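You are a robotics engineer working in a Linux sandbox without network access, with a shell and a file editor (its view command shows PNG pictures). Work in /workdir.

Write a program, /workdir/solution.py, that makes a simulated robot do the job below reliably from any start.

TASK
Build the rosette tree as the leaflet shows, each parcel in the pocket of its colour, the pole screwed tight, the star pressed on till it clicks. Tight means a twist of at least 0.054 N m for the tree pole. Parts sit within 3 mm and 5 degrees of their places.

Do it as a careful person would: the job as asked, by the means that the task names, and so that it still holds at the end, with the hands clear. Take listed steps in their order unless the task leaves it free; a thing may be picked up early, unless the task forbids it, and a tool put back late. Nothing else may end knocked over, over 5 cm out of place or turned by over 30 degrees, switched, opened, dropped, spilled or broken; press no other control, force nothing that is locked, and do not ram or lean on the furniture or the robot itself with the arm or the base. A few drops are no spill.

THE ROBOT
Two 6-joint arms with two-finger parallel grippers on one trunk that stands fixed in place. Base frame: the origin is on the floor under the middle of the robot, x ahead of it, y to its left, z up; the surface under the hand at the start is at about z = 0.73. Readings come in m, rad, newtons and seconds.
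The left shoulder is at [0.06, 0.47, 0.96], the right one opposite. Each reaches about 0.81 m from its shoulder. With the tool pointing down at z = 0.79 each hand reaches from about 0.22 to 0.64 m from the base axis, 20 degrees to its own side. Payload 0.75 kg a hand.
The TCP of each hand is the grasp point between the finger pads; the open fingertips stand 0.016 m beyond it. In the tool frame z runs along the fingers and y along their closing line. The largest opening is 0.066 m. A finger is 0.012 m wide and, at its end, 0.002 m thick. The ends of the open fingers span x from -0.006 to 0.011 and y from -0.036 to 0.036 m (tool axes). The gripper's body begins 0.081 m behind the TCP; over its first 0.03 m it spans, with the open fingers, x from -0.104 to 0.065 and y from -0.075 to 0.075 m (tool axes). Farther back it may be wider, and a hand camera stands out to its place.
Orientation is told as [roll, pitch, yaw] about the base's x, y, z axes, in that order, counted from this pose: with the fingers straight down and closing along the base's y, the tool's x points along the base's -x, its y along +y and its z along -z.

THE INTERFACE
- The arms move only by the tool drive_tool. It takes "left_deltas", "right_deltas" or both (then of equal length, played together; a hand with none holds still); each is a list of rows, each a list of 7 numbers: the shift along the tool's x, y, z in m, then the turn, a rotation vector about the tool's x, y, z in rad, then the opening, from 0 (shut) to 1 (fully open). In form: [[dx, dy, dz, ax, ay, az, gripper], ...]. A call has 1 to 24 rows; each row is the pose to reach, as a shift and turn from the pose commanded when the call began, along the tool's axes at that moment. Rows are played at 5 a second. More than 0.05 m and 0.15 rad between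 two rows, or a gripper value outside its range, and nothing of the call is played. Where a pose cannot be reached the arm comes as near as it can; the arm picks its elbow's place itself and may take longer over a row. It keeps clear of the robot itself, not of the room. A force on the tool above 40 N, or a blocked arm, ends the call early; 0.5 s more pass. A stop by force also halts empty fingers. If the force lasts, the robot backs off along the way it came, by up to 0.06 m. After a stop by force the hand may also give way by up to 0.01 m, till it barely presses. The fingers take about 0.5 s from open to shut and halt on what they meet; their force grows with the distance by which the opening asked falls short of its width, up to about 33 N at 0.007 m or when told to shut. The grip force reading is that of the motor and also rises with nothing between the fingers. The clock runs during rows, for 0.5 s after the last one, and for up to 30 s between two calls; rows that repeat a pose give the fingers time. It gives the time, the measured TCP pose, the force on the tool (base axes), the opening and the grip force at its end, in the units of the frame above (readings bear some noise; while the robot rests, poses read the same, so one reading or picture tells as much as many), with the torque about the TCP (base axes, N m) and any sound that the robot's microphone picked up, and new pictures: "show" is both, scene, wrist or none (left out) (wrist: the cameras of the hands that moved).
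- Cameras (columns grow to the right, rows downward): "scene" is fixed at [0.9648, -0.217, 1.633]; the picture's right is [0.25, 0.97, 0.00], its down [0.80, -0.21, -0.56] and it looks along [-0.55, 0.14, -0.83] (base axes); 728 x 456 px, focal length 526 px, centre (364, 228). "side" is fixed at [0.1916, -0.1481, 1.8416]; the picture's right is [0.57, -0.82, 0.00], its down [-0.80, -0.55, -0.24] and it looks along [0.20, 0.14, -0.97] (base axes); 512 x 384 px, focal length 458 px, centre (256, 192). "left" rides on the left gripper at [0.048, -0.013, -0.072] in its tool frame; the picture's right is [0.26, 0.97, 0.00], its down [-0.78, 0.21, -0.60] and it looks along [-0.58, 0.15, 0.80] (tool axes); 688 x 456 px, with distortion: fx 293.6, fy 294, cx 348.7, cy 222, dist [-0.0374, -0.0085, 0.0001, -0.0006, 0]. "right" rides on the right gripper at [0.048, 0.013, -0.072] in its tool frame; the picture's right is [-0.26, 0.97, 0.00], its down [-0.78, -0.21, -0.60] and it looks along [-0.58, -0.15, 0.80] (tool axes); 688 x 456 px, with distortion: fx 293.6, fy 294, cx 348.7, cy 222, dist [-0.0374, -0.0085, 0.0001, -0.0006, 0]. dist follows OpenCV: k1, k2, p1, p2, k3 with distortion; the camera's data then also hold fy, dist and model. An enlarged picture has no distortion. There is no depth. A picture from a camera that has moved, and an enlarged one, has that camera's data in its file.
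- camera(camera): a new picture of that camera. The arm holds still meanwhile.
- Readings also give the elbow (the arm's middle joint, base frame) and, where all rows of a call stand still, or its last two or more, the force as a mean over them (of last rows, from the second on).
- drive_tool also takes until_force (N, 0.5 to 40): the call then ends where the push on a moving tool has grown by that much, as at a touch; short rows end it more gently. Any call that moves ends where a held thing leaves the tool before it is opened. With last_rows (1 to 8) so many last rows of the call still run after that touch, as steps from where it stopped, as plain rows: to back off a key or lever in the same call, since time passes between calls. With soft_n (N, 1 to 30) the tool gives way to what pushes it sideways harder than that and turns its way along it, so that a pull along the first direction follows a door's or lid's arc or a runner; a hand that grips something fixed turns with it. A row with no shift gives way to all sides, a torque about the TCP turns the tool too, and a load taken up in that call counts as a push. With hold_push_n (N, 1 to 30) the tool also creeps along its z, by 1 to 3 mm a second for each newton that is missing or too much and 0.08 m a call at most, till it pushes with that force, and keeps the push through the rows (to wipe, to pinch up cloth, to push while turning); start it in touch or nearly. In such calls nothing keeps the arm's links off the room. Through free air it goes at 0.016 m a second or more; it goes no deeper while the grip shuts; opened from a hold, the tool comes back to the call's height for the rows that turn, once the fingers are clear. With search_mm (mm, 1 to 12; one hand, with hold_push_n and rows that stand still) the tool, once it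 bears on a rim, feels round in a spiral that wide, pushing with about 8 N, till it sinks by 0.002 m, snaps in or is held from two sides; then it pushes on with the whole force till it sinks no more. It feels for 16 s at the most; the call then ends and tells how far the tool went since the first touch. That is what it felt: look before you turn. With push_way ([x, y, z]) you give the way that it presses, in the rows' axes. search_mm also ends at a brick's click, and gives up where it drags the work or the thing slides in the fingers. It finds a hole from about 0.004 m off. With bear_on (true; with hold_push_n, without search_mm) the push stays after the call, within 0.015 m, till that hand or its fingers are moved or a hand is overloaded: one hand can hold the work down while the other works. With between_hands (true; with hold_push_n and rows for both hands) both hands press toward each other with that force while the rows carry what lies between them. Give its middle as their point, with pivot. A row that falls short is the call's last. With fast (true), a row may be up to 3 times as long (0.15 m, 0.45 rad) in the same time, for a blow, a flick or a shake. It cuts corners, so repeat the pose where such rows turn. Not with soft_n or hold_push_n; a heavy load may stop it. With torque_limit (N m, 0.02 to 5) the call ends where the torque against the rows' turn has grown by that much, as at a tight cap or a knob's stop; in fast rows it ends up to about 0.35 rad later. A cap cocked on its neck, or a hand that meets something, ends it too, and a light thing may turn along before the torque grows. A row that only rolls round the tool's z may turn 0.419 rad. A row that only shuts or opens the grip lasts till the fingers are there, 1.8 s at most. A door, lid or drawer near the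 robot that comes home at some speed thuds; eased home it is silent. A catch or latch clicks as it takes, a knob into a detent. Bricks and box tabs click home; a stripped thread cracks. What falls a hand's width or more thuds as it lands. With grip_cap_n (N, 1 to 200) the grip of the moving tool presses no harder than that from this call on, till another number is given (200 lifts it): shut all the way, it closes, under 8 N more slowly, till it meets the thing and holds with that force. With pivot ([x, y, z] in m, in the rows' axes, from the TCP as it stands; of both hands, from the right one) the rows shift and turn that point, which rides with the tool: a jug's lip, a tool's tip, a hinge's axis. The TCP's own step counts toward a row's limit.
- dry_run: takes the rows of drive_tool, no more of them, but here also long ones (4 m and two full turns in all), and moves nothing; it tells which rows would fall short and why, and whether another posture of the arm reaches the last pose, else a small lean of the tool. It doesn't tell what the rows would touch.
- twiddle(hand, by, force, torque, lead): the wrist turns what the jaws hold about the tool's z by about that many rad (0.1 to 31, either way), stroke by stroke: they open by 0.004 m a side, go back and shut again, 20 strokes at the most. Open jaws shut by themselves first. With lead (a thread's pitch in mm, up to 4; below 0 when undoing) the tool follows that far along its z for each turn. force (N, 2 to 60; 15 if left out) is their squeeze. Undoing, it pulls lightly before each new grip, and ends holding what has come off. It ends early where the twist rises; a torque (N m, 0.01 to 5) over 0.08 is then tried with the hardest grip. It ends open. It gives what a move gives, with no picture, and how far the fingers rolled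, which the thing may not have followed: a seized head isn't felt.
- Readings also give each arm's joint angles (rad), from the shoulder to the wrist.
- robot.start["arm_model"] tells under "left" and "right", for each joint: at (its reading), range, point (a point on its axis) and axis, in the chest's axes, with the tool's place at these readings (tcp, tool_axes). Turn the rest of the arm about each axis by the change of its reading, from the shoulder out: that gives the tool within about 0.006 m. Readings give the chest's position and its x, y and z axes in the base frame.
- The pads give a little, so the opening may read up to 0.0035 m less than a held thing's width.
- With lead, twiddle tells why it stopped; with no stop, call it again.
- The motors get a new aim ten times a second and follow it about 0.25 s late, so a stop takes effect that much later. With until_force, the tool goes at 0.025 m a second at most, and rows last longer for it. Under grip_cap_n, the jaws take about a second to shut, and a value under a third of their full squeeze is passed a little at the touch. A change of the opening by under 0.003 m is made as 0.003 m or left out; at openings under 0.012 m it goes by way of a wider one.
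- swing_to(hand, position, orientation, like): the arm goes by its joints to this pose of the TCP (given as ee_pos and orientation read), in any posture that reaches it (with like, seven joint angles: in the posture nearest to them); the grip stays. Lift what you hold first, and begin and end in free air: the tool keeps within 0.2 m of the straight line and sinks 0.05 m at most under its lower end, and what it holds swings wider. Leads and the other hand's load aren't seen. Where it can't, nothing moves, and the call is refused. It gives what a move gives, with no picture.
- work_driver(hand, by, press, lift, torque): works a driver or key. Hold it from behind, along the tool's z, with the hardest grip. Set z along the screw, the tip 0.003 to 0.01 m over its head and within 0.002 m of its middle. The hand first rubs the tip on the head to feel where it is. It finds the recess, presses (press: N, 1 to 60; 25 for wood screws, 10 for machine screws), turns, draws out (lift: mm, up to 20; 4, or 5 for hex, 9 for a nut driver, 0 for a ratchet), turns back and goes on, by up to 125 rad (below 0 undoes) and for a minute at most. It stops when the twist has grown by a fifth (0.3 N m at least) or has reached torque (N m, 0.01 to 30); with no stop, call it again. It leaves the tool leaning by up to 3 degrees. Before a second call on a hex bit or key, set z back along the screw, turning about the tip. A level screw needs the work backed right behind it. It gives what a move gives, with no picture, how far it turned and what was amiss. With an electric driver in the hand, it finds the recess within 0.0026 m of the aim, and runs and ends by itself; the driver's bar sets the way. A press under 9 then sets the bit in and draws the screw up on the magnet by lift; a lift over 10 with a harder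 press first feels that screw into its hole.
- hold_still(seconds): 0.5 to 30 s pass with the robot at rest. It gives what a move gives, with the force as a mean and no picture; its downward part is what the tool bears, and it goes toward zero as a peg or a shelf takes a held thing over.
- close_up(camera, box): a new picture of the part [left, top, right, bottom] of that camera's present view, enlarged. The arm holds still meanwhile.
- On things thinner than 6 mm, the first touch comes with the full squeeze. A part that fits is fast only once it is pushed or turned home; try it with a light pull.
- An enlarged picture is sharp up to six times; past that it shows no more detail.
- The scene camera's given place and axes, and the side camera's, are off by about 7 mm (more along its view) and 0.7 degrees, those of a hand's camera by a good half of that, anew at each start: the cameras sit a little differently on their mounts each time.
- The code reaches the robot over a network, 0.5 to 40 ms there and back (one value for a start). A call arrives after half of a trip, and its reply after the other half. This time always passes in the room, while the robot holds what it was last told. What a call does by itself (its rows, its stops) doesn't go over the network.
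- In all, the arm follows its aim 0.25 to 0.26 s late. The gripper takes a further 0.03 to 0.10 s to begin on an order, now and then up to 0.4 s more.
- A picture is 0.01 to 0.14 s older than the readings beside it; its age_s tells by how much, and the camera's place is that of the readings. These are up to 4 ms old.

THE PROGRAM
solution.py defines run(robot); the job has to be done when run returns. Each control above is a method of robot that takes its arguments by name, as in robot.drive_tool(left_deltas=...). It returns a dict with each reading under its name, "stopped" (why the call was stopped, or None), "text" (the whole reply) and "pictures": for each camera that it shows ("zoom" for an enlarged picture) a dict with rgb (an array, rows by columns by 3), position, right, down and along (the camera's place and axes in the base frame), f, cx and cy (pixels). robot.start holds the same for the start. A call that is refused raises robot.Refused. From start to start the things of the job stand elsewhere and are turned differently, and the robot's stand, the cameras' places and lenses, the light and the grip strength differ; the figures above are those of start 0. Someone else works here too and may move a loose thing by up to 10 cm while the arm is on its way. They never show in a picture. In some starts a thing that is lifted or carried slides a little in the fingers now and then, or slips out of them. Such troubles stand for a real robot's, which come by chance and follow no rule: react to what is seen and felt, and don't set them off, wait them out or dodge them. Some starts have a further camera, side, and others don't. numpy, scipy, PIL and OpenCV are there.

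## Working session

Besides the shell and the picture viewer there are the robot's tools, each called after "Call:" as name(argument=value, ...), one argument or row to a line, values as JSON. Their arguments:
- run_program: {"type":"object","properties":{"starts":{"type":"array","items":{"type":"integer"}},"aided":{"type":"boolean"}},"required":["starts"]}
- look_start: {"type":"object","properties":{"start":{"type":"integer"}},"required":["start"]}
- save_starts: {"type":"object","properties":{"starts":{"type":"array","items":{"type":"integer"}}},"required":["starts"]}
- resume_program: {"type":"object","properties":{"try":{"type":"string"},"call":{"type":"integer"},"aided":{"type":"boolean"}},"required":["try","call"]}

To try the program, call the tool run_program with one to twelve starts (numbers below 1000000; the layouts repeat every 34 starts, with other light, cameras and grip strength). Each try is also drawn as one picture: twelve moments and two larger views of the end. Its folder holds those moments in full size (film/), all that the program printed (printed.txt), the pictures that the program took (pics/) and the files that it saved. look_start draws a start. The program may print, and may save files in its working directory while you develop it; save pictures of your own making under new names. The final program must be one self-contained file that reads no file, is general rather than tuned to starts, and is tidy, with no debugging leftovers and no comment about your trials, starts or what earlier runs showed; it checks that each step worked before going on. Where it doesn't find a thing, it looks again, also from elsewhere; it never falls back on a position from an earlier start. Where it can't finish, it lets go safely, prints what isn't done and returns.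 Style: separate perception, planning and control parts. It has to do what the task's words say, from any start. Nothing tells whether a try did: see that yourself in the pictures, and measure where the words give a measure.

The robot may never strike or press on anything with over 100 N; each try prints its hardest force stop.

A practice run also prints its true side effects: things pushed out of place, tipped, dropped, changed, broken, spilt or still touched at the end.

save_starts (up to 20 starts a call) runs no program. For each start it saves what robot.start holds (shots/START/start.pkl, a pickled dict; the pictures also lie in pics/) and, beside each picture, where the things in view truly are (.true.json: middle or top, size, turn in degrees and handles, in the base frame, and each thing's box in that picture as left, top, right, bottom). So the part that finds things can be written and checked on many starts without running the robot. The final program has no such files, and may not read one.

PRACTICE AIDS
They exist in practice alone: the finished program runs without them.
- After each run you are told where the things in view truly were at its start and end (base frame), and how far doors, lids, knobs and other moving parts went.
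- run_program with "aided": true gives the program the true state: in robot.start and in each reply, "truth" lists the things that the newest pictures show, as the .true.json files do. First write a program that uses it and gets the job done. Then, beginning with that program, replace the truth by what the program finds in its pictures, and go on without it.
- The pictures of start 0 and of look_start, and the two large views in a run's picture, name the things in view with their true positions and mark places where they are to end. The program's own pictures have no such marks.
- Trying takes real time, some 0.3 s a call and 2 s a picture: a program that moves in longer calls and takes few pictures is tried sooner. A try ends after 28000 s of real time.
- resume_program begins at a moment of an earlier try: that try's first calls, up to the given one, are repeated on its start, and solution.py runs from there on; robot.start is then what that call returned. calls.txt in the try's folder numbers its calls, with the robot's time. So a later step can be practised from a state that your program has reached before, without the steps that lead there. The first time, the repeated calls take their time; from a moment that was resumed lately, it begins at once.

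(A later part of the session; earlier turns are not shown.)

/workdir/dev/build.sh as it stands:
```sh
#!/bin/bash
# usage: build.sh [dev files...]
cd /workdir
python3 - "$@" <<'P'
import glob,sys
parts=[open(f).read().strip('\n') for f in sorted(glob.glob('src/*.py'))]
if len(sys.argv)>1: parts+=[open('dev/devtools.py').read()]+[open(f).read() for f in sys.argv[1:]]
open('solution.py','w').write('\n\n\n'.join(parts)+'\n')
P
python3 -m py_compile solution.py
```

Call:
resume_program(
  try="043_start5",
  call=1490,
)

```text
start 5: the program ran to its end; ended at 2444 s after 423 calls; force stops 0; side effects: tr star is still touched; picture: runs/047_start5/film.png
truly, at the start (base frame, m): red toy parcel middle [0.36, -0.136, 0.751], turned 157.0 degrees; blue toy parcel middle [0.276, 0.049, 0.751], turned -32.0 degrees; red toy parcel middle [0.569, -0.052, 0.751], turned -116.0 degrees; blue toy parcel middle [0.545, -0.234, 0.751], turned 135.0 degrees; tree trunk middle [0.567, 0.004, 0.764], turned -104.0 degrees; giant green rosette middle [0.532, 0.202, 0.751], turned -90.0 degrees; red spacer bead middle [0.443, 0.367, 0.735], turned 123.0 degrees; huge cream rosette middle [0.571, -0.416, 0.749], turned -99.0 degrees; red spacer bead middle [0.367, 0.095, 0.744], turned 81.0 degrees; large green rosette middle [0.442, -0.217, 0.75], turned -90.0 degrees; red spacer bead middle [0.251, 0.173, 0.744], turned -5.0 degrees; medium cream rosette middle [0.442, 0.09, 0.75], turned -90.0 degrees; red spacer bead middle [0.256, -0.035, 0.744], turned -129.0 degrees; small green rosette middle [0.395, -0.4, 0.75], turned 68.0 degrees; red spacer bead middle [0.302, -0.008, 0.744], turned -50.0 degrees; little cream rosette middle [0.328, 0.219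, 0.749], turned 49.0 degrees
truly, at the end (base frame, m): red toy parcel middle [0.508, -0.097, 0.765], turned -180.0 degrees; blue toy parcel middle [0.507, -0.024, 0.765], turned -180.0 degrees; red toy parcel middle [0.435, -0.024, 0.765], turned -90.0 degrees; blue toy parcel middle [0.435, -0.097, 0.765], turned 90.0 degrees; tree trunk middle [0.466, -0.132, 0.772], turned 7.0 degrees; giant green rosette middle [0.472, -0.06, 0.792], turned -120.0 degrees; red spacer bead middle [0.472, -0.058, 0.809], turned 70.0 degrees; huge cream rosette middle [0.472, -0.06, 0.818], turned -96.0 degrees; red spacer bead middle [0.472, -0.058, 0.874], turned 68.0 degrees; large green rosette middle [0.473, -0.058, 0.843], turned -101.0 degrees; red spacer bead middle [0.471, -0.046, 0.908], turned 82.0 degrees; medium cream rosette middle [0.472, -0.058, 0.858], turned -38.0 degrees; red spacer bead middle [0.47, -0.055, 0.884], turned -87.0 degrees; small green rosette middle [0.435, -0.352, 0.75], turned 70.0 degrees; red spacer bead middle [0.3, -0.022, 0.744], turned -46.0 degrees; little cream rosette middle [0.472, -0.056, 0.894], turned 63.0 degrees
#1472 T: the gold star is not where it was seen
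#1609 T: the watching hand does not find its bearings
#1624 T: the watching hand does not find its bearings
#1639 T: the watching hand does not find its bearings
#1654 T: the watching hand does not find its bearings
#1669 T: the watching hand does not find its bearings
#1723 T: the watching hand does not find its bearings
#1738 T: the watching hand does not find its bearings
#1753 T: the watching hand does not find its bearings
#1768 T: the watching hand does not find its bearings
#1783 T: the watching hand does not find its bearings
#1835 T: the watching hand does not find its bearings
#1850 T: the watching hand does not find its bearings
#1865 T: the watching hand does not find its bearings
ABORT
calls 1865 real 2612s
```

```bash
cd /workdir && OMP_NUM_THREADS=1 python3 tmp/mock.py 5 && rm -rf tmp/src_048 && cp -r src tmp/src_048 && dev/build.sh dev/harness.py && df -h /workdir | tail -1 && du -sh runs
```

```text
5 left 0 calls 965 cpu 79 sep 56 86 dist 15 41 foot [[84, 40, 20]] redb:R10* redp:R9*
/dev/vda        252G  8.8G   73G  11% /
6.9G	runs
```

Call:
run_program(
  starts=[1,6,36,39,52,10,11,12,13,14],
)

```text
start 1: the program ran to its end; ended at 2094 s after 1732 calls; force stops 0; side effects: tr rosette is still touched; picture: runs/048_start1/film.png
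truly, at the start (base frame, m): red toy parcel middle [0.565, -0.138, 0.751], turned 140.0 degrees; blue toy parcel middle [0.38, -0.04, 0.751], turned 21.0 degrees; red toy parcel middle [0.561, -0.069, 0.751], turned -109.0 degrees; blue toy parcel middle [0.269, -0.233, 0.751], turned -56.0 degrees; tree trunk middle [0.576, 0.016, 0.764], turned 20.0 degrees; giant green rosette middle [0.525, 0.226, 0.751], turned -2.0 degrees; red spacer bead middle [0.263, 0.142, 0.744], turned 93.0 degrees; huge cream rosette middle [0.497, -0.458, 0.751], turned -18.0 degrees; red spacer bead middle [0.381, 0.114, 0.744], turned -124.0 degrees; large green rosette middle [0.442, -0.267, 0.75], turned -90.0 degrees; red spacer bead middle [0.354, 0.158, 0.744], turned -21.0 degrees; medium cream rosette middle [0.442, 0.04, 0.75], turned -90.0 degrees; red spacer bead middle [0.283, -0.119, 0.744], turned -120.0 degrees; small green rosette middle [0.277, -0.437, 0.75], turned -110.0 degrees; red spacer bead middle [0.331, -0.037, 0.744], turned -118.0 degrees; little cream rosette middle [0.387, 0.317, 0.74], turned -56.0 degrees
truly, at the end (base frame, m): red toy parcel middle [0.507, -0.145, 0.765], turned 179.0 degrees; blue toy parcel middle [0.508, -0.074, 0.765], turned -1.0 degrees; red toy parcel middle [0.437, -0.073, 0.765], turned -91.0 degrees; blue toy parcel middle [0.436, -0.144, 0.765], turned 179.0 degrees; tree trunk middle [0.473, -0.109, 0.786], turned 40.0 degrees; giant green rosette middle [0.472, -0.109, 0.814], turned -53.0 degrees; red spacer bead middle [0.263, 0.142, 0.744], turned 93.0 degrees; huge cream rosette middle [0.472, -0.11, 0.839], turned -8.0 degrees; red spacer bead middle [0.473, -0.11, 0.856], turned -82.0 degrees; large green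 rosette middle [0.474, -0.106, 1.023], turned -156.0 degrees; red spacer bead middle [0.354, 0.158, 0.744], turned -21.0 degrees; medium cream rosette middle [0.442, 0.04, 0.75], turned -90.0 degrees; red spacer bead middle [0.472, -0.109, 0.831], turned 172.0 degrees; small green rosette middle [0.276, -0.437, 0.749], turned -111.0 degrees; red spacer bead middle [0.331, -0.037, 0.744], turned -118.0 degrees; little cream rosette middle [0.387, 0.317, 0.74], turned -56.0 degrees
#155 T: the red parcel is not in the hand
#168 T: the red parcel does not sit in its place
#224 T: the blue parcel is not where it was seen
#843 T: the huge cream rosette is not where it was seen
#948 T: the huge cream rosette is not where it was seen
#1038 T: the huge cream rosette is not where it was seen
#1123 T: the huge cream rosette is not where it was seen
#1228 T: the huge cream rosette is not where it was seen
#1333 T: the huge cream rosette is not where it was seen
#1668 T: the large green rosette does not go onto the pole
#1684 T: the large green rosette has tipped in the hand
#1715 T: the large green rosette does not sit well in the hand
#1722 T: the left arm finds no place to look from
#1726 T: the left arm finds no place to look from
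ABORT
calls 1726 real 2806s

start 6: the program ran to its end; ended at 1939 s after 1593 calls; force stops 0; side effects: none; picture: runs/048_start6/film.png
truly, at the start (base frame, m): red toy parcel middle [0.413, -0.203, 0.751], turned -59.0 degrees; blue toy parcel middle [0.379, -0.14, 0.751], turned 172.0 degrees; red toy parcel middle [0.325, -0.133, 0.751], turned 25.0 degrees; blue toy parcel middle [0.345, -0.203, 0.751], turned -112.0 degrees; tree trunk middle [0.62, -0.057, 0.764], turned -116.0 degrees; giant green rosette middle [0.611, 0.173, 0.751], turned -107.0 degrees; red spacer bead middle [0.443, 0.131, 0.744], turned 127.0 degrees; huge cream rosette middle [0.504, -0.478, 0.751], turned 0.0 degrees; red spacer bead middle [0.384, 0.17, 0.744], turned 82.0 degrees; large green rosette middle [0.498, -0.331, 0.75], turned 127.0 degrees; red spacer bead middle [0.316, 0.179, 0.744], turned 52.0 degrees; medium cream rosette middle [0.492, -0.01, 0.75], turned -90.0 degrees; red spacer bead middle [0.392, -0.056, 0.744], turned -126.0 degrees; small green rosette middle [0.391, -0.501, 0.75], turned -91.0 degrees; red spacer bead middle [0.616, -0.112, 0.744], turned 28.0 degrees; little cream rosette middle [0.459, 0.214, 0.745], turned -73.0 degrees
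truly, at the end (base frame, m): red toy parcel middle [0.487, -0.124, 0.765], turned 180.0 degrees; blue toy parcel middle [0.558, -0.125, 0.765], turned 179.0 degrees; red toy parcel middle [0.557, -0.196, 0.765], turned -90.0 degrees; blue toy parcel middle [0.487, -0.195, 0.765], turned -90.0 degrees; tree trunk middle [0.523, -0.16, 0.786], turned -54.0 degrees; giant green rosette middle [0.523, -0.16, 0.814], turned 171.0 degrees; red spacer bead middle [0.522, -0.16, 0.93], turned 146.0 degrees; huge cream rosette middle [0.523, -0.16, 0.839], turned 82.0 degrees; red spacer bead middle [0.522, -0.16, 0.955], turned 63.0 degrees; large green rosette middle [0.523, -0.16, 0.864], turned 146.0 degrees; red spacer bead middle [0.522, -0.16, 0.905], turned 52.0 degrees; medium cream rosette middle [0.523, -0.16, 0.889], turned -31.0 degrees; red spacer bead middle [0.523, -0.16, 0.831], turned -99.0 degrees; small green rosette middle [0.522, -0.16, 0.914], turned -9.0 degrees; red spacer bead middle [0.523, -0.16, 0.855], turned 127.0 degrees; little cream rosette middle [0.522, -0.16, 0.94], turned -166.0 degrees
#165 T: the blue parcel does not go into its pocket
#338 T: the wooden pole does not sit well in the hand
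#1422 T: the tiny green rosette does not sit well in the hand
The tree is built.
calls 1579 real 3232s

start 36: the program ran to its end; ended at 2013 s after 1563 calls; force stops 0; side effects: none; picture: runs/048_start36/film.png
truly, at the start (base frame, m): red toy parcel middle [0.304, -0.143, 0.751], turned -95.0 degrees; blue toy parcel middle [0.337, 0.058, 0.751], turned 92.0 degrees; red toy parcel middle [0.341, -0.006, 0.751], turned 98.0 degrees; blue toy parcel middle [0.611, -0.047, 0.751], turned -10.0 degrees; tree trunk middle [0.627, 0.187, 0.764], turned -17.0 degrees; giant green rosette middle [0.635, 0.319, 0.751], turned -116.0 degrees; red spacer bead middle [0.349, 0.302, 0.744], turned 139.0 degrees; huge cream rosette middle [0.601, -0.336, 0.751], turned 57.0 degrees; red spacer bead middle [0.474, 0.343, 0.74], turned 124.0 degrees; large green rosette middle [0.492, -0.167, 0.75], turned -90.0 degrees; red spacer bead middle [0.49, 0.411, 0.735], turned 88.0 degrees; medium cream rosette middle [0.492, 0.14, 0.75], turned -90.0 degrees; red spacer bead middle [0.412, 0.045, 0.744], turned -90.0 degrees; small green rosette middle [0.444, -0.352, 0.75], turned -143.0 degrees; red spacer bead middle [0.354, 0.103, 0.744], turned -29.0 degrees; little cream rosette middle [0.316, 0.17, 0.749], turned 178.0 degrees
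truly, at the end (base frame, m): red toy parcel middle [0.486, 0.027, 0.765], turned -90.0 degrees; blue toy parcel middle [0.557, 0.027, 0.765], turned 90.0 degrees; red toy parcel middle [0.558, -0.045, 0.765], turned 0.0 degrees; blue toy parcel middle [0.487, -0.045, 0.765], turned -90.0 degrees; tree trunk middle [0.522, -0.01, 0.786], turned -7.0 degrees; giant green rosette middle [0.522, -0.01, 0.814], turned -174.0 degrees; red spacer bead middle [0.522, -0.01, 0.855], turned 127.0 degrees; huge cream rosette middle [0.522, -0.01, 0.839], turned 42.0 degrees; red spacer bead middle [0.522, -0.01, 0.955], turned -22.0 degrees; large green rosette middle [0.522, -0.009, 0.864], turned -142.0 degrees; red spacer bead middle [0.522, -0.009, 0.831], turned 36.0 degrees; medium cream rosette middle [0.522, -0.01, 0.889], turned -99.0 degrees; red spacer bead middle [0.522, -0.01, 0.93], turned -67.0 degrees; small green rosette middle [0.522, -0.01, 0.914], turned -139.0 degrees; red spacer bead middle [0.522, -0.009, 0.88], turned -8.0 degrees; little cream rosette middle [0.522, -0.009, 0.939], turned -142.0 degrees
#135 T: the blue parcel does not go into its pocket
#188 T: the red parcel does not sit well in the hand
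The tree is built.
calls 1546 real 3225s

start 39: the program ran to its end; ended at 1979 s after 1509 calls; force stops 0; side effects: none; picture: runs/048_start39/film.png
truly, at the start (base frame, m): red toy parcel middle [0.36, -0.136, 0.751], turned 157.0 degrees; blue toy parcel middle [0.276, 0.049, 0.751], turned -32.0 degrees; red toy parcel middle [0.569, -0.052, 0.751], turned -116.0 degrees; blue toy parcel middle [0.545, -0.234, 0.751], turned 135.0 degrees; tree trunk middle [0.567, 0.004, 0.764], turned -104.0 degrees; giant green rosette middle [0.532, 0.202, 0.751], turned -90.0 degrees; red spacer bead middle [0.443, 0.367, 0.735], turned 123.0 degrees; huge cream rosette middle [0.571, -0.416, 0.749], turned -99.0 degrees; red spacer bead middle [0.367, 0.095, 0.744], turned 81.0 degrees; large green rosette middle [0.442, -0.217, 0.75], turned -90.0 degrees; red spacer bead middle [0.251, 0.173, 0.744], turned -5.0 degrees; medium cream rosette middle [0.442, 0.09, 0.75], turned -90.0 degrees; red spacer bead middle [0.256, -0.035, 0.744], turned -129.0 degrees; small green rosette middle [0.395, -0.4, 0.75], turned 68.0 degrees; red spacer bead middle [0.302, -0.008, 0.744], turned -50.0 degrees; little cream rosette middle [0.328, 0.219, 0.749], turned 49.0 degrees
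truly, at the end (base frame, m): red toy parcel middle [0.508, -0.096, 0.765], turned 179.0 degrees; blue toy parcel middle [0.509, -0.025, 0.765], turned 179.0 degrees; red toy parcel middle [0.437, -0.024, 0.765], turned -91.0 degrees; blue toy parcel middle [0.436, -0.094, 0.765], turned -1.0 degrees; tree trunk middle [0.471, -0.059, 0.786], turned -97.0 degrees; giant green rosette middle [0.471, -0.06, 0.814], turned -171.0 degrees; red spacer bead middle [0.472, -0.06, 0.831], turned 62.0 degrees; huge cream rosette middle [0.471, -0.059, 0.839], turned -97.0 degrees; red spacer bead middle [0.472, -0.059, 0.93], turned 81.0 degrees; large green rosette middle [0.472, -0.059, 0.864], turned -97.0 degrees; red spacer bead middle [0.472, -0.06, 0.905], turned -99.0 degrees; medium cream rosette middle [0.472, -0.06, 0.889], turned -54.0 degrees; red spacer bead middle [0.472, -0.06, 0.955], turned -52.0 degrees; small green rosette middle [0.471, -0.06, 0.914], turned 69.0 degrees; red spacer bead middle [0.471, -0.059, 0.88], turned -8.0 degrees; little cream rosette middle [0.472, -0.059, 0.94], turned 93.0 degrees
#283 T: the red parcel does not sit well in the hand
#353 T: the wooden pole does not sit well in the hand
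The tree is built.
calls 1488 real 3134s

start 52: the program ran to its end; ended at 2523 s after 1969 calls; force stops 0; side effects: none; picture: runs/048_start52/film.png
truly, at the start (base frame, m): red toy parcel middle [0.354, -0.067, 0.751], turned -88.0 degrees; blue toy parcel middle [0.42, 0.133, 0.751], turned 157.0 degrees; red toy parcel middle [0.376, 0.042, 0.751], turned -147.0 degrees; blue toy parcel middle [0.458, -0.041, 0.751], turned 131.0 degrees; tree trunk middle [0.625, 0.15, 0.764], turned 153.0 degrees; giant green rosette middle [0.718, 0.347, 0.751], turned 161.0 degrees; red spacer bead middle [0.419, 0.304, 0.744], turned -75.0 degrees; huge cream rosette middle [0.638, -0.302, 0.751], turned -2.0 degrees; red spacer bead middle [0.459, 0.26, 0.744], turned -50.0 degrees; large green rosette middle [0.542, -0.117, 0.75], turned -90.0 degrees; red spacer bead middle [0.567, 0.369, 0.744], turned -82.0 degrees; medium cream rosette middle [0.54, 0.282, 0.75], turned 78.0 degrees; red spacer bead middle [0.364, 0.127, 0.744], turned 170.0 degrees; small green rosette middle [0.491, -0.336, 0.746], turned -178.0 degrees; red spacer bead middle [0.478, 0.068, 0.744], turned -60.0 degrees; little cream rosette middle [0.433, 0.446, 0.74], turned -126.0 degrees
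truly, at the end (base frame, m): red toy parcel middle [0.537, 0.076, 0.765], turned -1.0 degrees; blue toy parcel middle [0.608, 0.075, 0.765], turned -91.0 degrees; red toy parcel middle [0.607, 0.003, 0.765], turned -91.0 degrees; blue toy parcel middle [0.536, 0.004, 0.765], turned 179.0 degrees; tree trunk middle [0.572, 0.04, 0.786], turned -172.0 degrees; giant green rosette middle [0.572, 0.04, 0.814], turned 103.0 degrees; red spacer bead middle [0.572, 0.04, 0.831], turned -82.0 degrees; huge cream rosette middle [0.572, 0.039, 0.839], turned 52.0 degrees; large green rosette middle [0.572, 0.039, 0.864], turned -142.0 degrees; red spacer bead middle [0.572, 0.039, 0.905], turned -105.0 degrees; medium cream rosette middle [0.572, 0.04, 0.889], turned 101.0 degrees; red spacer bead middle [0.572, 0.039, 0.88], turned -173.0 degrees; small green rosette middle [0.572, 0.04, 0.914], turned -144.0 degrees; red spacer bead middle [0.572, 0.04, 0.955], turned -72.0 degrees; little cream rosette middle [0.572, 0.04, 0.94], turned 180.0 degrees; red spacer bead middle [0.572, 0.04, 0.93], turned -23.0 degrees
#317 T: the pole's stud does not go into the base
#867 T: the huge cream rosette is not where it was seen
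#1010 T: the huge cream rosette does not sit well in the hand
#1040 T: the huge cream rosette does not sit well in the hand
#1076 T: the huge cream rosette does not sit well in the hand
#1220 T: the large green rosette does not sit well in the hand
#1247 T: the large green rosette does not sit well in the hand
#1278 T: the large green rosette does not sit well in the hand
#1294 T: the large green rosette has tipped in the hand
#1549 T: the small green rosette does not sit well in the hand
The tree is built.
calls 1950 real 3751s

start 10: the program ran to its end; ended at 1941 s after 1520 calls; force stops 0; side effects: none; picture: runs/048_start10/film.png
truly, at the start (base frame, m): red toy parcel middle [0.321, -0.14, 0.751], turned -100.0 degrees; blue toy parcel middle [0.297, 0.035, 0.751], turned -92.0 degrees; red toy parcel middle [0.369, 0.054, 0.751], turned -17.0 degrees; blue toy parcel middle [0.53, -0.199, 0.751], turned 13.0 degrees; tree trunk middle [0.516, 0.035, 0.764], turned 28.0 degrees; giant green rosette middle [0.532, 0.202, 0.751], turned -90.0 degrees; red spacer bead middle [0.402, 0.336, 0.735], turned 162.0 degrees; huge cream rosette middle [0.53, -0.415, 0.75], turned -4.0 degrees; red spacer bead middle [0.47, 0.329, 0.735], turned -156.0 degrees; large green rosette middle [0.442, -0.217, 0.75], turned -90.0 degrees; red spacer bead middle [0.368, 0.109, 0.744], turned 80.0 degrees; medium cream rosette middle [0.442, 0.09, 0.75], turned -90.0 degrees; red spacer bead middle [0.313, -0.031, 0.744], turned 111.0 degrees; small green rosette middle [0.276, -0.377, 0.75], turned 26.0 degrees; red spacer bead middle [0.255, 0.029, 0.744], turned -144.0 degrees; little cream rosette middle [0.37, 0.207, 0.749], turned 119.0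 degrees
truly, at the end (base frame, m): red toy parcel middle [0.437, -0.024, 0.765], turned 0.0 degrees; blue toy parcel middle [0.508, -0.024, 0.765], turned 180.0 degrees; red toy parcel middle [0.507, -0.095, 0.765], turned -90.0 degrees; blue toy parcel middle [0.437, -0.095, 0.765], turned 0.0 degrees; tree trunk middle [0.472, -0.059, 0.786], turned 37.0 degrees; giant green rosette middle [0.472, -0.059, 0.814], turned 173.0 degrees; red spacer bead middle [0.472, -0.059, 0.831], turned 130.0 degrees; huge cream rosette middle [0.472, -0.06, 0.839], turned 97.0 degrees; red spacer bead middle [0.472, -0.059, 0.855], turned 174.0 degrees; large green rosette middle [0.472, -0.06, 0.864], turned -38.0 degrees; medium cream rosette middle [0.472, -0.059, 0.889], turned -114.0 degrees; red spacer bead middle [0.472, -0.059, 0.93], turned -175.0 degrees; small green rosette middle [0.472, -0.06, 0.914], turned -52.0 degrees; red spacer bead middle [0.472, -0.06, 0.905], turned -67.0 degrees; little cream rosette middle [0.472, -0.059, 0.94], turned 128.0 degrees; red spacer bead middle [0.472, -0.059, 0.955], turned 81.0 degrees
#1435 T: the gold star does not sit well in the hand
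The tree is built.
calls 1499 real 3201s

start 11: the program ran to its end; ended at 1887 s after 1482 calls; force stops 0; side effects: none; picture: runs/048_start11/film.png
truly, at the start (base frame, m): red toy parcel middle [0.307, -0.022, 0.751], turned 82.0 degrees; blue toy parcel middle [0.366, 0.05, 0.751], turned -135.0 degrees; red toy parcel middle [0.507, 0.083, 0.751], turned -26.0 degrees; blue toy parcel middle [0.359, -0.054, 0.751], turned 130.0 degrees; tree trunk middle [0.562, 0.115, 0.764], turned -136.0 degrees; giant green rosette middle [0.637, 0.317, 0.751], turned -112.0 degrees; red spacer bead middle [0.322, 0.29, 0.744], turned 147.0 degrees; huge cream rosette middle [0.572, -0.349, 0.751], turned -60.0 degrees; red spacer bead middle [0.528, 0.196, 0.744], turned 49.0 degrees; large green rosette middle [0.492, -0.167, 0.75], turned -90.0 degrees; red spacer bead middle [0.416, 0.261, 0.744], turned -80.0 degrees; medium cream rosette middle [0.438, 0.375, 0.746], turned -178.0 degrees; red spacer bead middle [0.413, 0.081, 0.744], turned -95.0 degrees; small green rosette middle [0.424, -0.371, 0.747], turned -156.0 degrees; red spacer bead middle [0.434, -0.015, 0.744], turned -159.0 degrees; little cream rosette middle [0.397, 0.166, 0.749], turned -1.0 degrees
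truly, at the end (base frame, m): red toy parcel middle [0.557, -0.047, 0.765], turned 90.0 degrees; blue toy parcel middle [0.557, 0.025, 0.765], turned 0.0 degrees; red toy parcel middle [0.487, 0.025, 0.765], turned 0.0 degrees; blue toy parcel middle [0.486, -0.047, 0.765], turned 180.0 degrees; tree trunk middle [0.522, -0.011, 0.786], turned -110.0 degrees; giant green rosette middle [0.522, -0.01, 0.814], turned -143.0 degrees; red spacer bead middle [0.521, -0.01, 0.856], turned 133.0 degrees; huge cream rosette middle [0.522, -0.011, 0.839], turned -36.0 degrees; red spacer bead middle [0.522, -0.01, 0.93], turned 38.0 degrees; large green rosette middle [0.521, -0.011, 0.864], turned -85.0 degrees; medium cream rosette middle [0.522, -0.01, 0.889], turned 127.0 degrees; red spacer bead middle [0.522, -0.01, 0.905], turned -52.0 degrees; small green rosette middle [0.521, -0.011, 0.914], turned -97.0 degrees; red spacer bead middle [0.522, -0.01, 0.955], turned 156.0 degrees; little cream rosette middle [0.522, -0.011, 0.94], turned -8.0 degrees; red spacer bead middle [0.522, -0.01, 0.88], turned -39.0 degrees
#178 T: the red parcel does not go into its pocket
The tree is built.
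calls 1464 real 2948s

start 12: the program ran to its end; ended at 2081 s after 1608 calls; force stops 0; side effects: none; picture: runs/048_start12/film.png
truly, at the start (base frame, m): red toy parcel middle [0.327, -0.159, 0.751], turned 47.0 degrees; blue toy parcel middle [0.317, -0.027, 0.751], turned 49.0 degrees; red toy parcel middle [0.317, -0.091, 0.751], turned 102.0 degrees; blue toy parcel middle [0.322, -0.257, 0.751], turned 43.0 degrees; tree trunk middle [0.609, 0.052, 0.764], turned -48.0 degrees; giant green rosette middle [0.604, 0.219, 0.751], turned -171.0 degrees; red spacer bead middle [0.374, 0.179, 0.744], turned 117.0 degrees; huge cream rosette middle [0.622, -0.462, 0.75], turned -15.0 degrees; red spacer bead middle [0.299, 0.143, 0.744], turned -100.0 degrees; large green rosette middle [0.492, -0.267, 0.75], turned -90.0 degrees; red spacer bead middle [0.415, 0.249, 0.735], turned 86.0 degrees; medium cream rosette middle [0.497, 0.062, 0.75], turned 143.0 degrees; red spacer bead middle [0.397, -0.021, 0.744], turned -48.0 degrees; small green rosette middle [0.457, -0.379, 0.75], turned 175.0 degrees; red spacer bead middle [0.412, -0.11, 0.744], turned -90.0 degrees; little cream rosette middle [0.47, 0.172, 0.749], turned 1.0 degrees
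truly, at the end (base frame, m): red toy parcel middle [0.487, -0.074, 0.765], turned -91.0 degrees; blue toy parcel middle [0.558, -0.074, 0.765], turned 89.0 degrees; red toy parcel middle [0.557, -0.146, 0.765], turned 89.0 degrees; blue toy parcel middle [0.485, -0.145, 0.765], turned 89.0 degrees; tree trunk middle [0.523, -0.11, 0.786], turned -37.0 degrees; giant green rosette middle [0.522, -0.11, 0.814], turned 177.0 degrees; huge cream rosette middle [0.523, -0.11, 0.839], turned 50.0 degrees; red spacer bead middle [0.522, -0.11, 0.88], turned 172.0 degrees; large green rosette middle [0.523, -0.11, 0.864], turned -83.0 degrees; medium cream rosette middle [0.522, -0.11, 0.889], turned 128.0 degrees; red spacer bead middle [0.523, -0.11, 0.905], turned 38.0 degrees; small green rosette middle [0.522, -0.11, 0.914], turned 173.0 degrees; red spacer bead middle [0.522, -0.11, 0.831], turned -40.0 degrees; little cream rosette middle [0.522, -0.11, 0.94], turned -37.0 degrees; red spacer bead middle [0.522, -0.11, 0.855], turned -144.0 degrees; tiny green rosette middle [0.522, -0.11, 0.965], turned -52.0 degrees
#682 T: the giant green rosette does not sit well in the hand
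The tree is built.
calls 1589 real 3194s

start 13: the program ran to its end; ended at 1973 s after 1510 calls; force stops 0; side effects: none; picture: runs/048_start13/film.png
truly, at the start (base frame, m): red toy parcel middle [0.429, -0.184, 0.751], turned -2.0 degrees; blue toy parcel middle [0.314, -0.006, 0.751], turned 120.0 degrees; red toy parcel middle [0.326, -0.095, 0.751], turned -82.0 degrees; blue toy parcel middle [0.375, -0.131, 0.751], turned 168.0 degrees; tree trunk middle [0.588, 0.08, 0.764], turned 101.0 degrees; giant green rosette middle [0.588, 0.208, 0.751], turned 131.0 degrees; red spacer bead middle [0.3, 0.144, 0.744], turned 54.0 degrees; huge cream rosette middle [0.587, -0.38, 0.751], turned -90.0 degrees; red spacer bead middle [0.403, 0.264, 0.735], turned -73.0 degrees; large green rosette middle [0.492, -0.267, 0.75], turned -90.0 degrees; red spacer bead middle [0.326, 0.04, 0.744], turned -22.0 degrees; medium cream rosette middle [0.509, 0.047, 0.75], turned 81.0 degrees; red spacer bead middle [0.403, 0.008, 0.744], turned -82.0 degrees; small green rosette middle [0.442, -0.4, 0.75], turned -90.0 degrees; red spacer bead middle [0.434, -0.046, 0.744], turned 25.0 degrees; little cream rosette middle [0.4, 0.125, 0.749], turned -167.0 degrees
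truly, at the end (base frame, m): red toy parcel middle [0.557, -0.147, 0.765], turned -1.0 degrees; blue toy parcel middle [0.558, -0.075, 0.765], turned -1.0 degrees; red toy parcel middle [0.487, -0.074, 0.765], turned 179.0 degrees; blue toy parcel middle [0.486, -0.146, 0.765], turned 89.0 degrees; tree trunk middle [0.521, -0.11, 0.786], turned 98.0 degrees; giant green rosette middle [0.522, -0.11, 0.814], turned 96.0 degrees; red spacer bead middle [0.522, -0.11, 0.905], turned 12.0 degrees; huge cream rosette middle [0.522, -0.11, 0.839], turned -66.0 degrees; red spacer bead middle [0.522, -0.11, 0.955], turned -125.0 degrees; large green rosette middle [0.522, -0.11, 0.864], turned -26.0 degrees; red spacer bead middle [0.522, -0.11, 0.88], turned -67.0 degrees; medium cream rosette middle [0.522, -0.111, 0.889], turned 132.0 degrees; red spacer bead middle [0.522, -0.111, 0.856], turned -20.0 degrees; small green rosette middle [0.522, -0.11, 0.914], turned -98.0 degrees; red spacer bead middle [0.522, -0.11, 0.93], turned 101.0 degrees; little cream rosette middle [0.522, -0.11, 0.94], turned 172.0 degrees
#352 T: the pole's stud does not go into the base
The tree is built.
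calls 1492 real 2758s

start 14: the program ran to its end; ended at 2007 s after 1572 calls; force stops 0; side effects: none; picture: runs/048_start14/film.png
truly, at the start (base frame, m): red toy parcel middle [0.425, -0.051, 0.751], turned -11.0 degrees; blue toy parcel middle [0.355, 0.032, 0.751], turned -7.0 degrees; red toy parcel middle [0.308, 0.039, 0.751], turned -149.0 degrees; blue toy parcel middle [0.308, -0.125, 0.751], turned -74.0 degrees; tree trunk middle [0.59, 0.123, 0.764], turned 51.0 degrees; giant green rosette middle [0.602, 0.304, 0.751], turned 144.0 degrees; red spacer bead middle [0.361, 0.262, 0.744], turned 171.0 degrees; huge cream rosette middle [0.593, -0.314, 0.751], turned -61.0 degrees; red spacer bead middle [0.351, 0.123, 0.744], turned -149.0 degrees; large green rosette middle [0.492, -0.167, 0.75], turned -90.0 degrees; red spacer bead middle [0.332, 0.313, 0.744], turned -134.0 degrees; medium cream rosette middle [0.448, 0.203, 0.75], turned -94.0 degrees; red spacer bead middle [0.298, -0.02, 0.744], turned -67.0 degrees; small green rosette middle [0.396, -0.346, 0.75], turned -53.0 degrees; red spacer bead middle [0.412, -0.01, 0.744], turned -90.0 degrees; little cream rosette middle [0.401, 0.324, 0.749], turned 7.0 degrees
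truly, at the end (base frame, m): red toy parcel middle [0.486, 0.025, 0.765], turned -90.0 degrees; blue toy parcel middle [0.557, 0.025, 0.765], turned 0.0 degrees; red toy parcel middle [0.557, -0.047, 0.765], turned -180.0 degrees; blue toy parcel middle [0.486, -0.047, 0.765], turned -90.0 degrees; tree trunk middle [0.522, -0.01, 0.786], turned 39.0 degrees; giant green rosette middle [0.522, -0.011, 0.814], turned 57.0 degrees; red spacer bead middle [0.521, -0.011, 0.905], turned 159.0 degrees; huge cream rosette middle [0.521, -0.011, 0.839], turned -32.0 degrees; red spacer bead middle [0.522, -0.01, 0.831], turned 173.0 degrees; large green rosette middle [0.521, -0.011, 0.864], turned -83.0 degrees; red spacer bead middle [0.522, -0.011, 0.88], turned -144.0 degrees; medium cream rosette middle [0.522, -0.011, 0.889], turned -143.0 degrees; red spacer bead middle [0.521, -0.01, 0.855], turned -145.0 degrees; small green rosette middle [0.521, -0.011, 0.914], turned 7.0 degrees; red spacer bead middle [0.521, -0.011, 0.93], turned -23.0 degrees; little cream rosette middle [0.521, -0.011, 0.94], turned -9.0 degrees
#322 T: the pole's stud does not go into the base
#675 T: the giant green rosette does not go onto the pole
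The tree is built.
calls 1558 real 3088s
```

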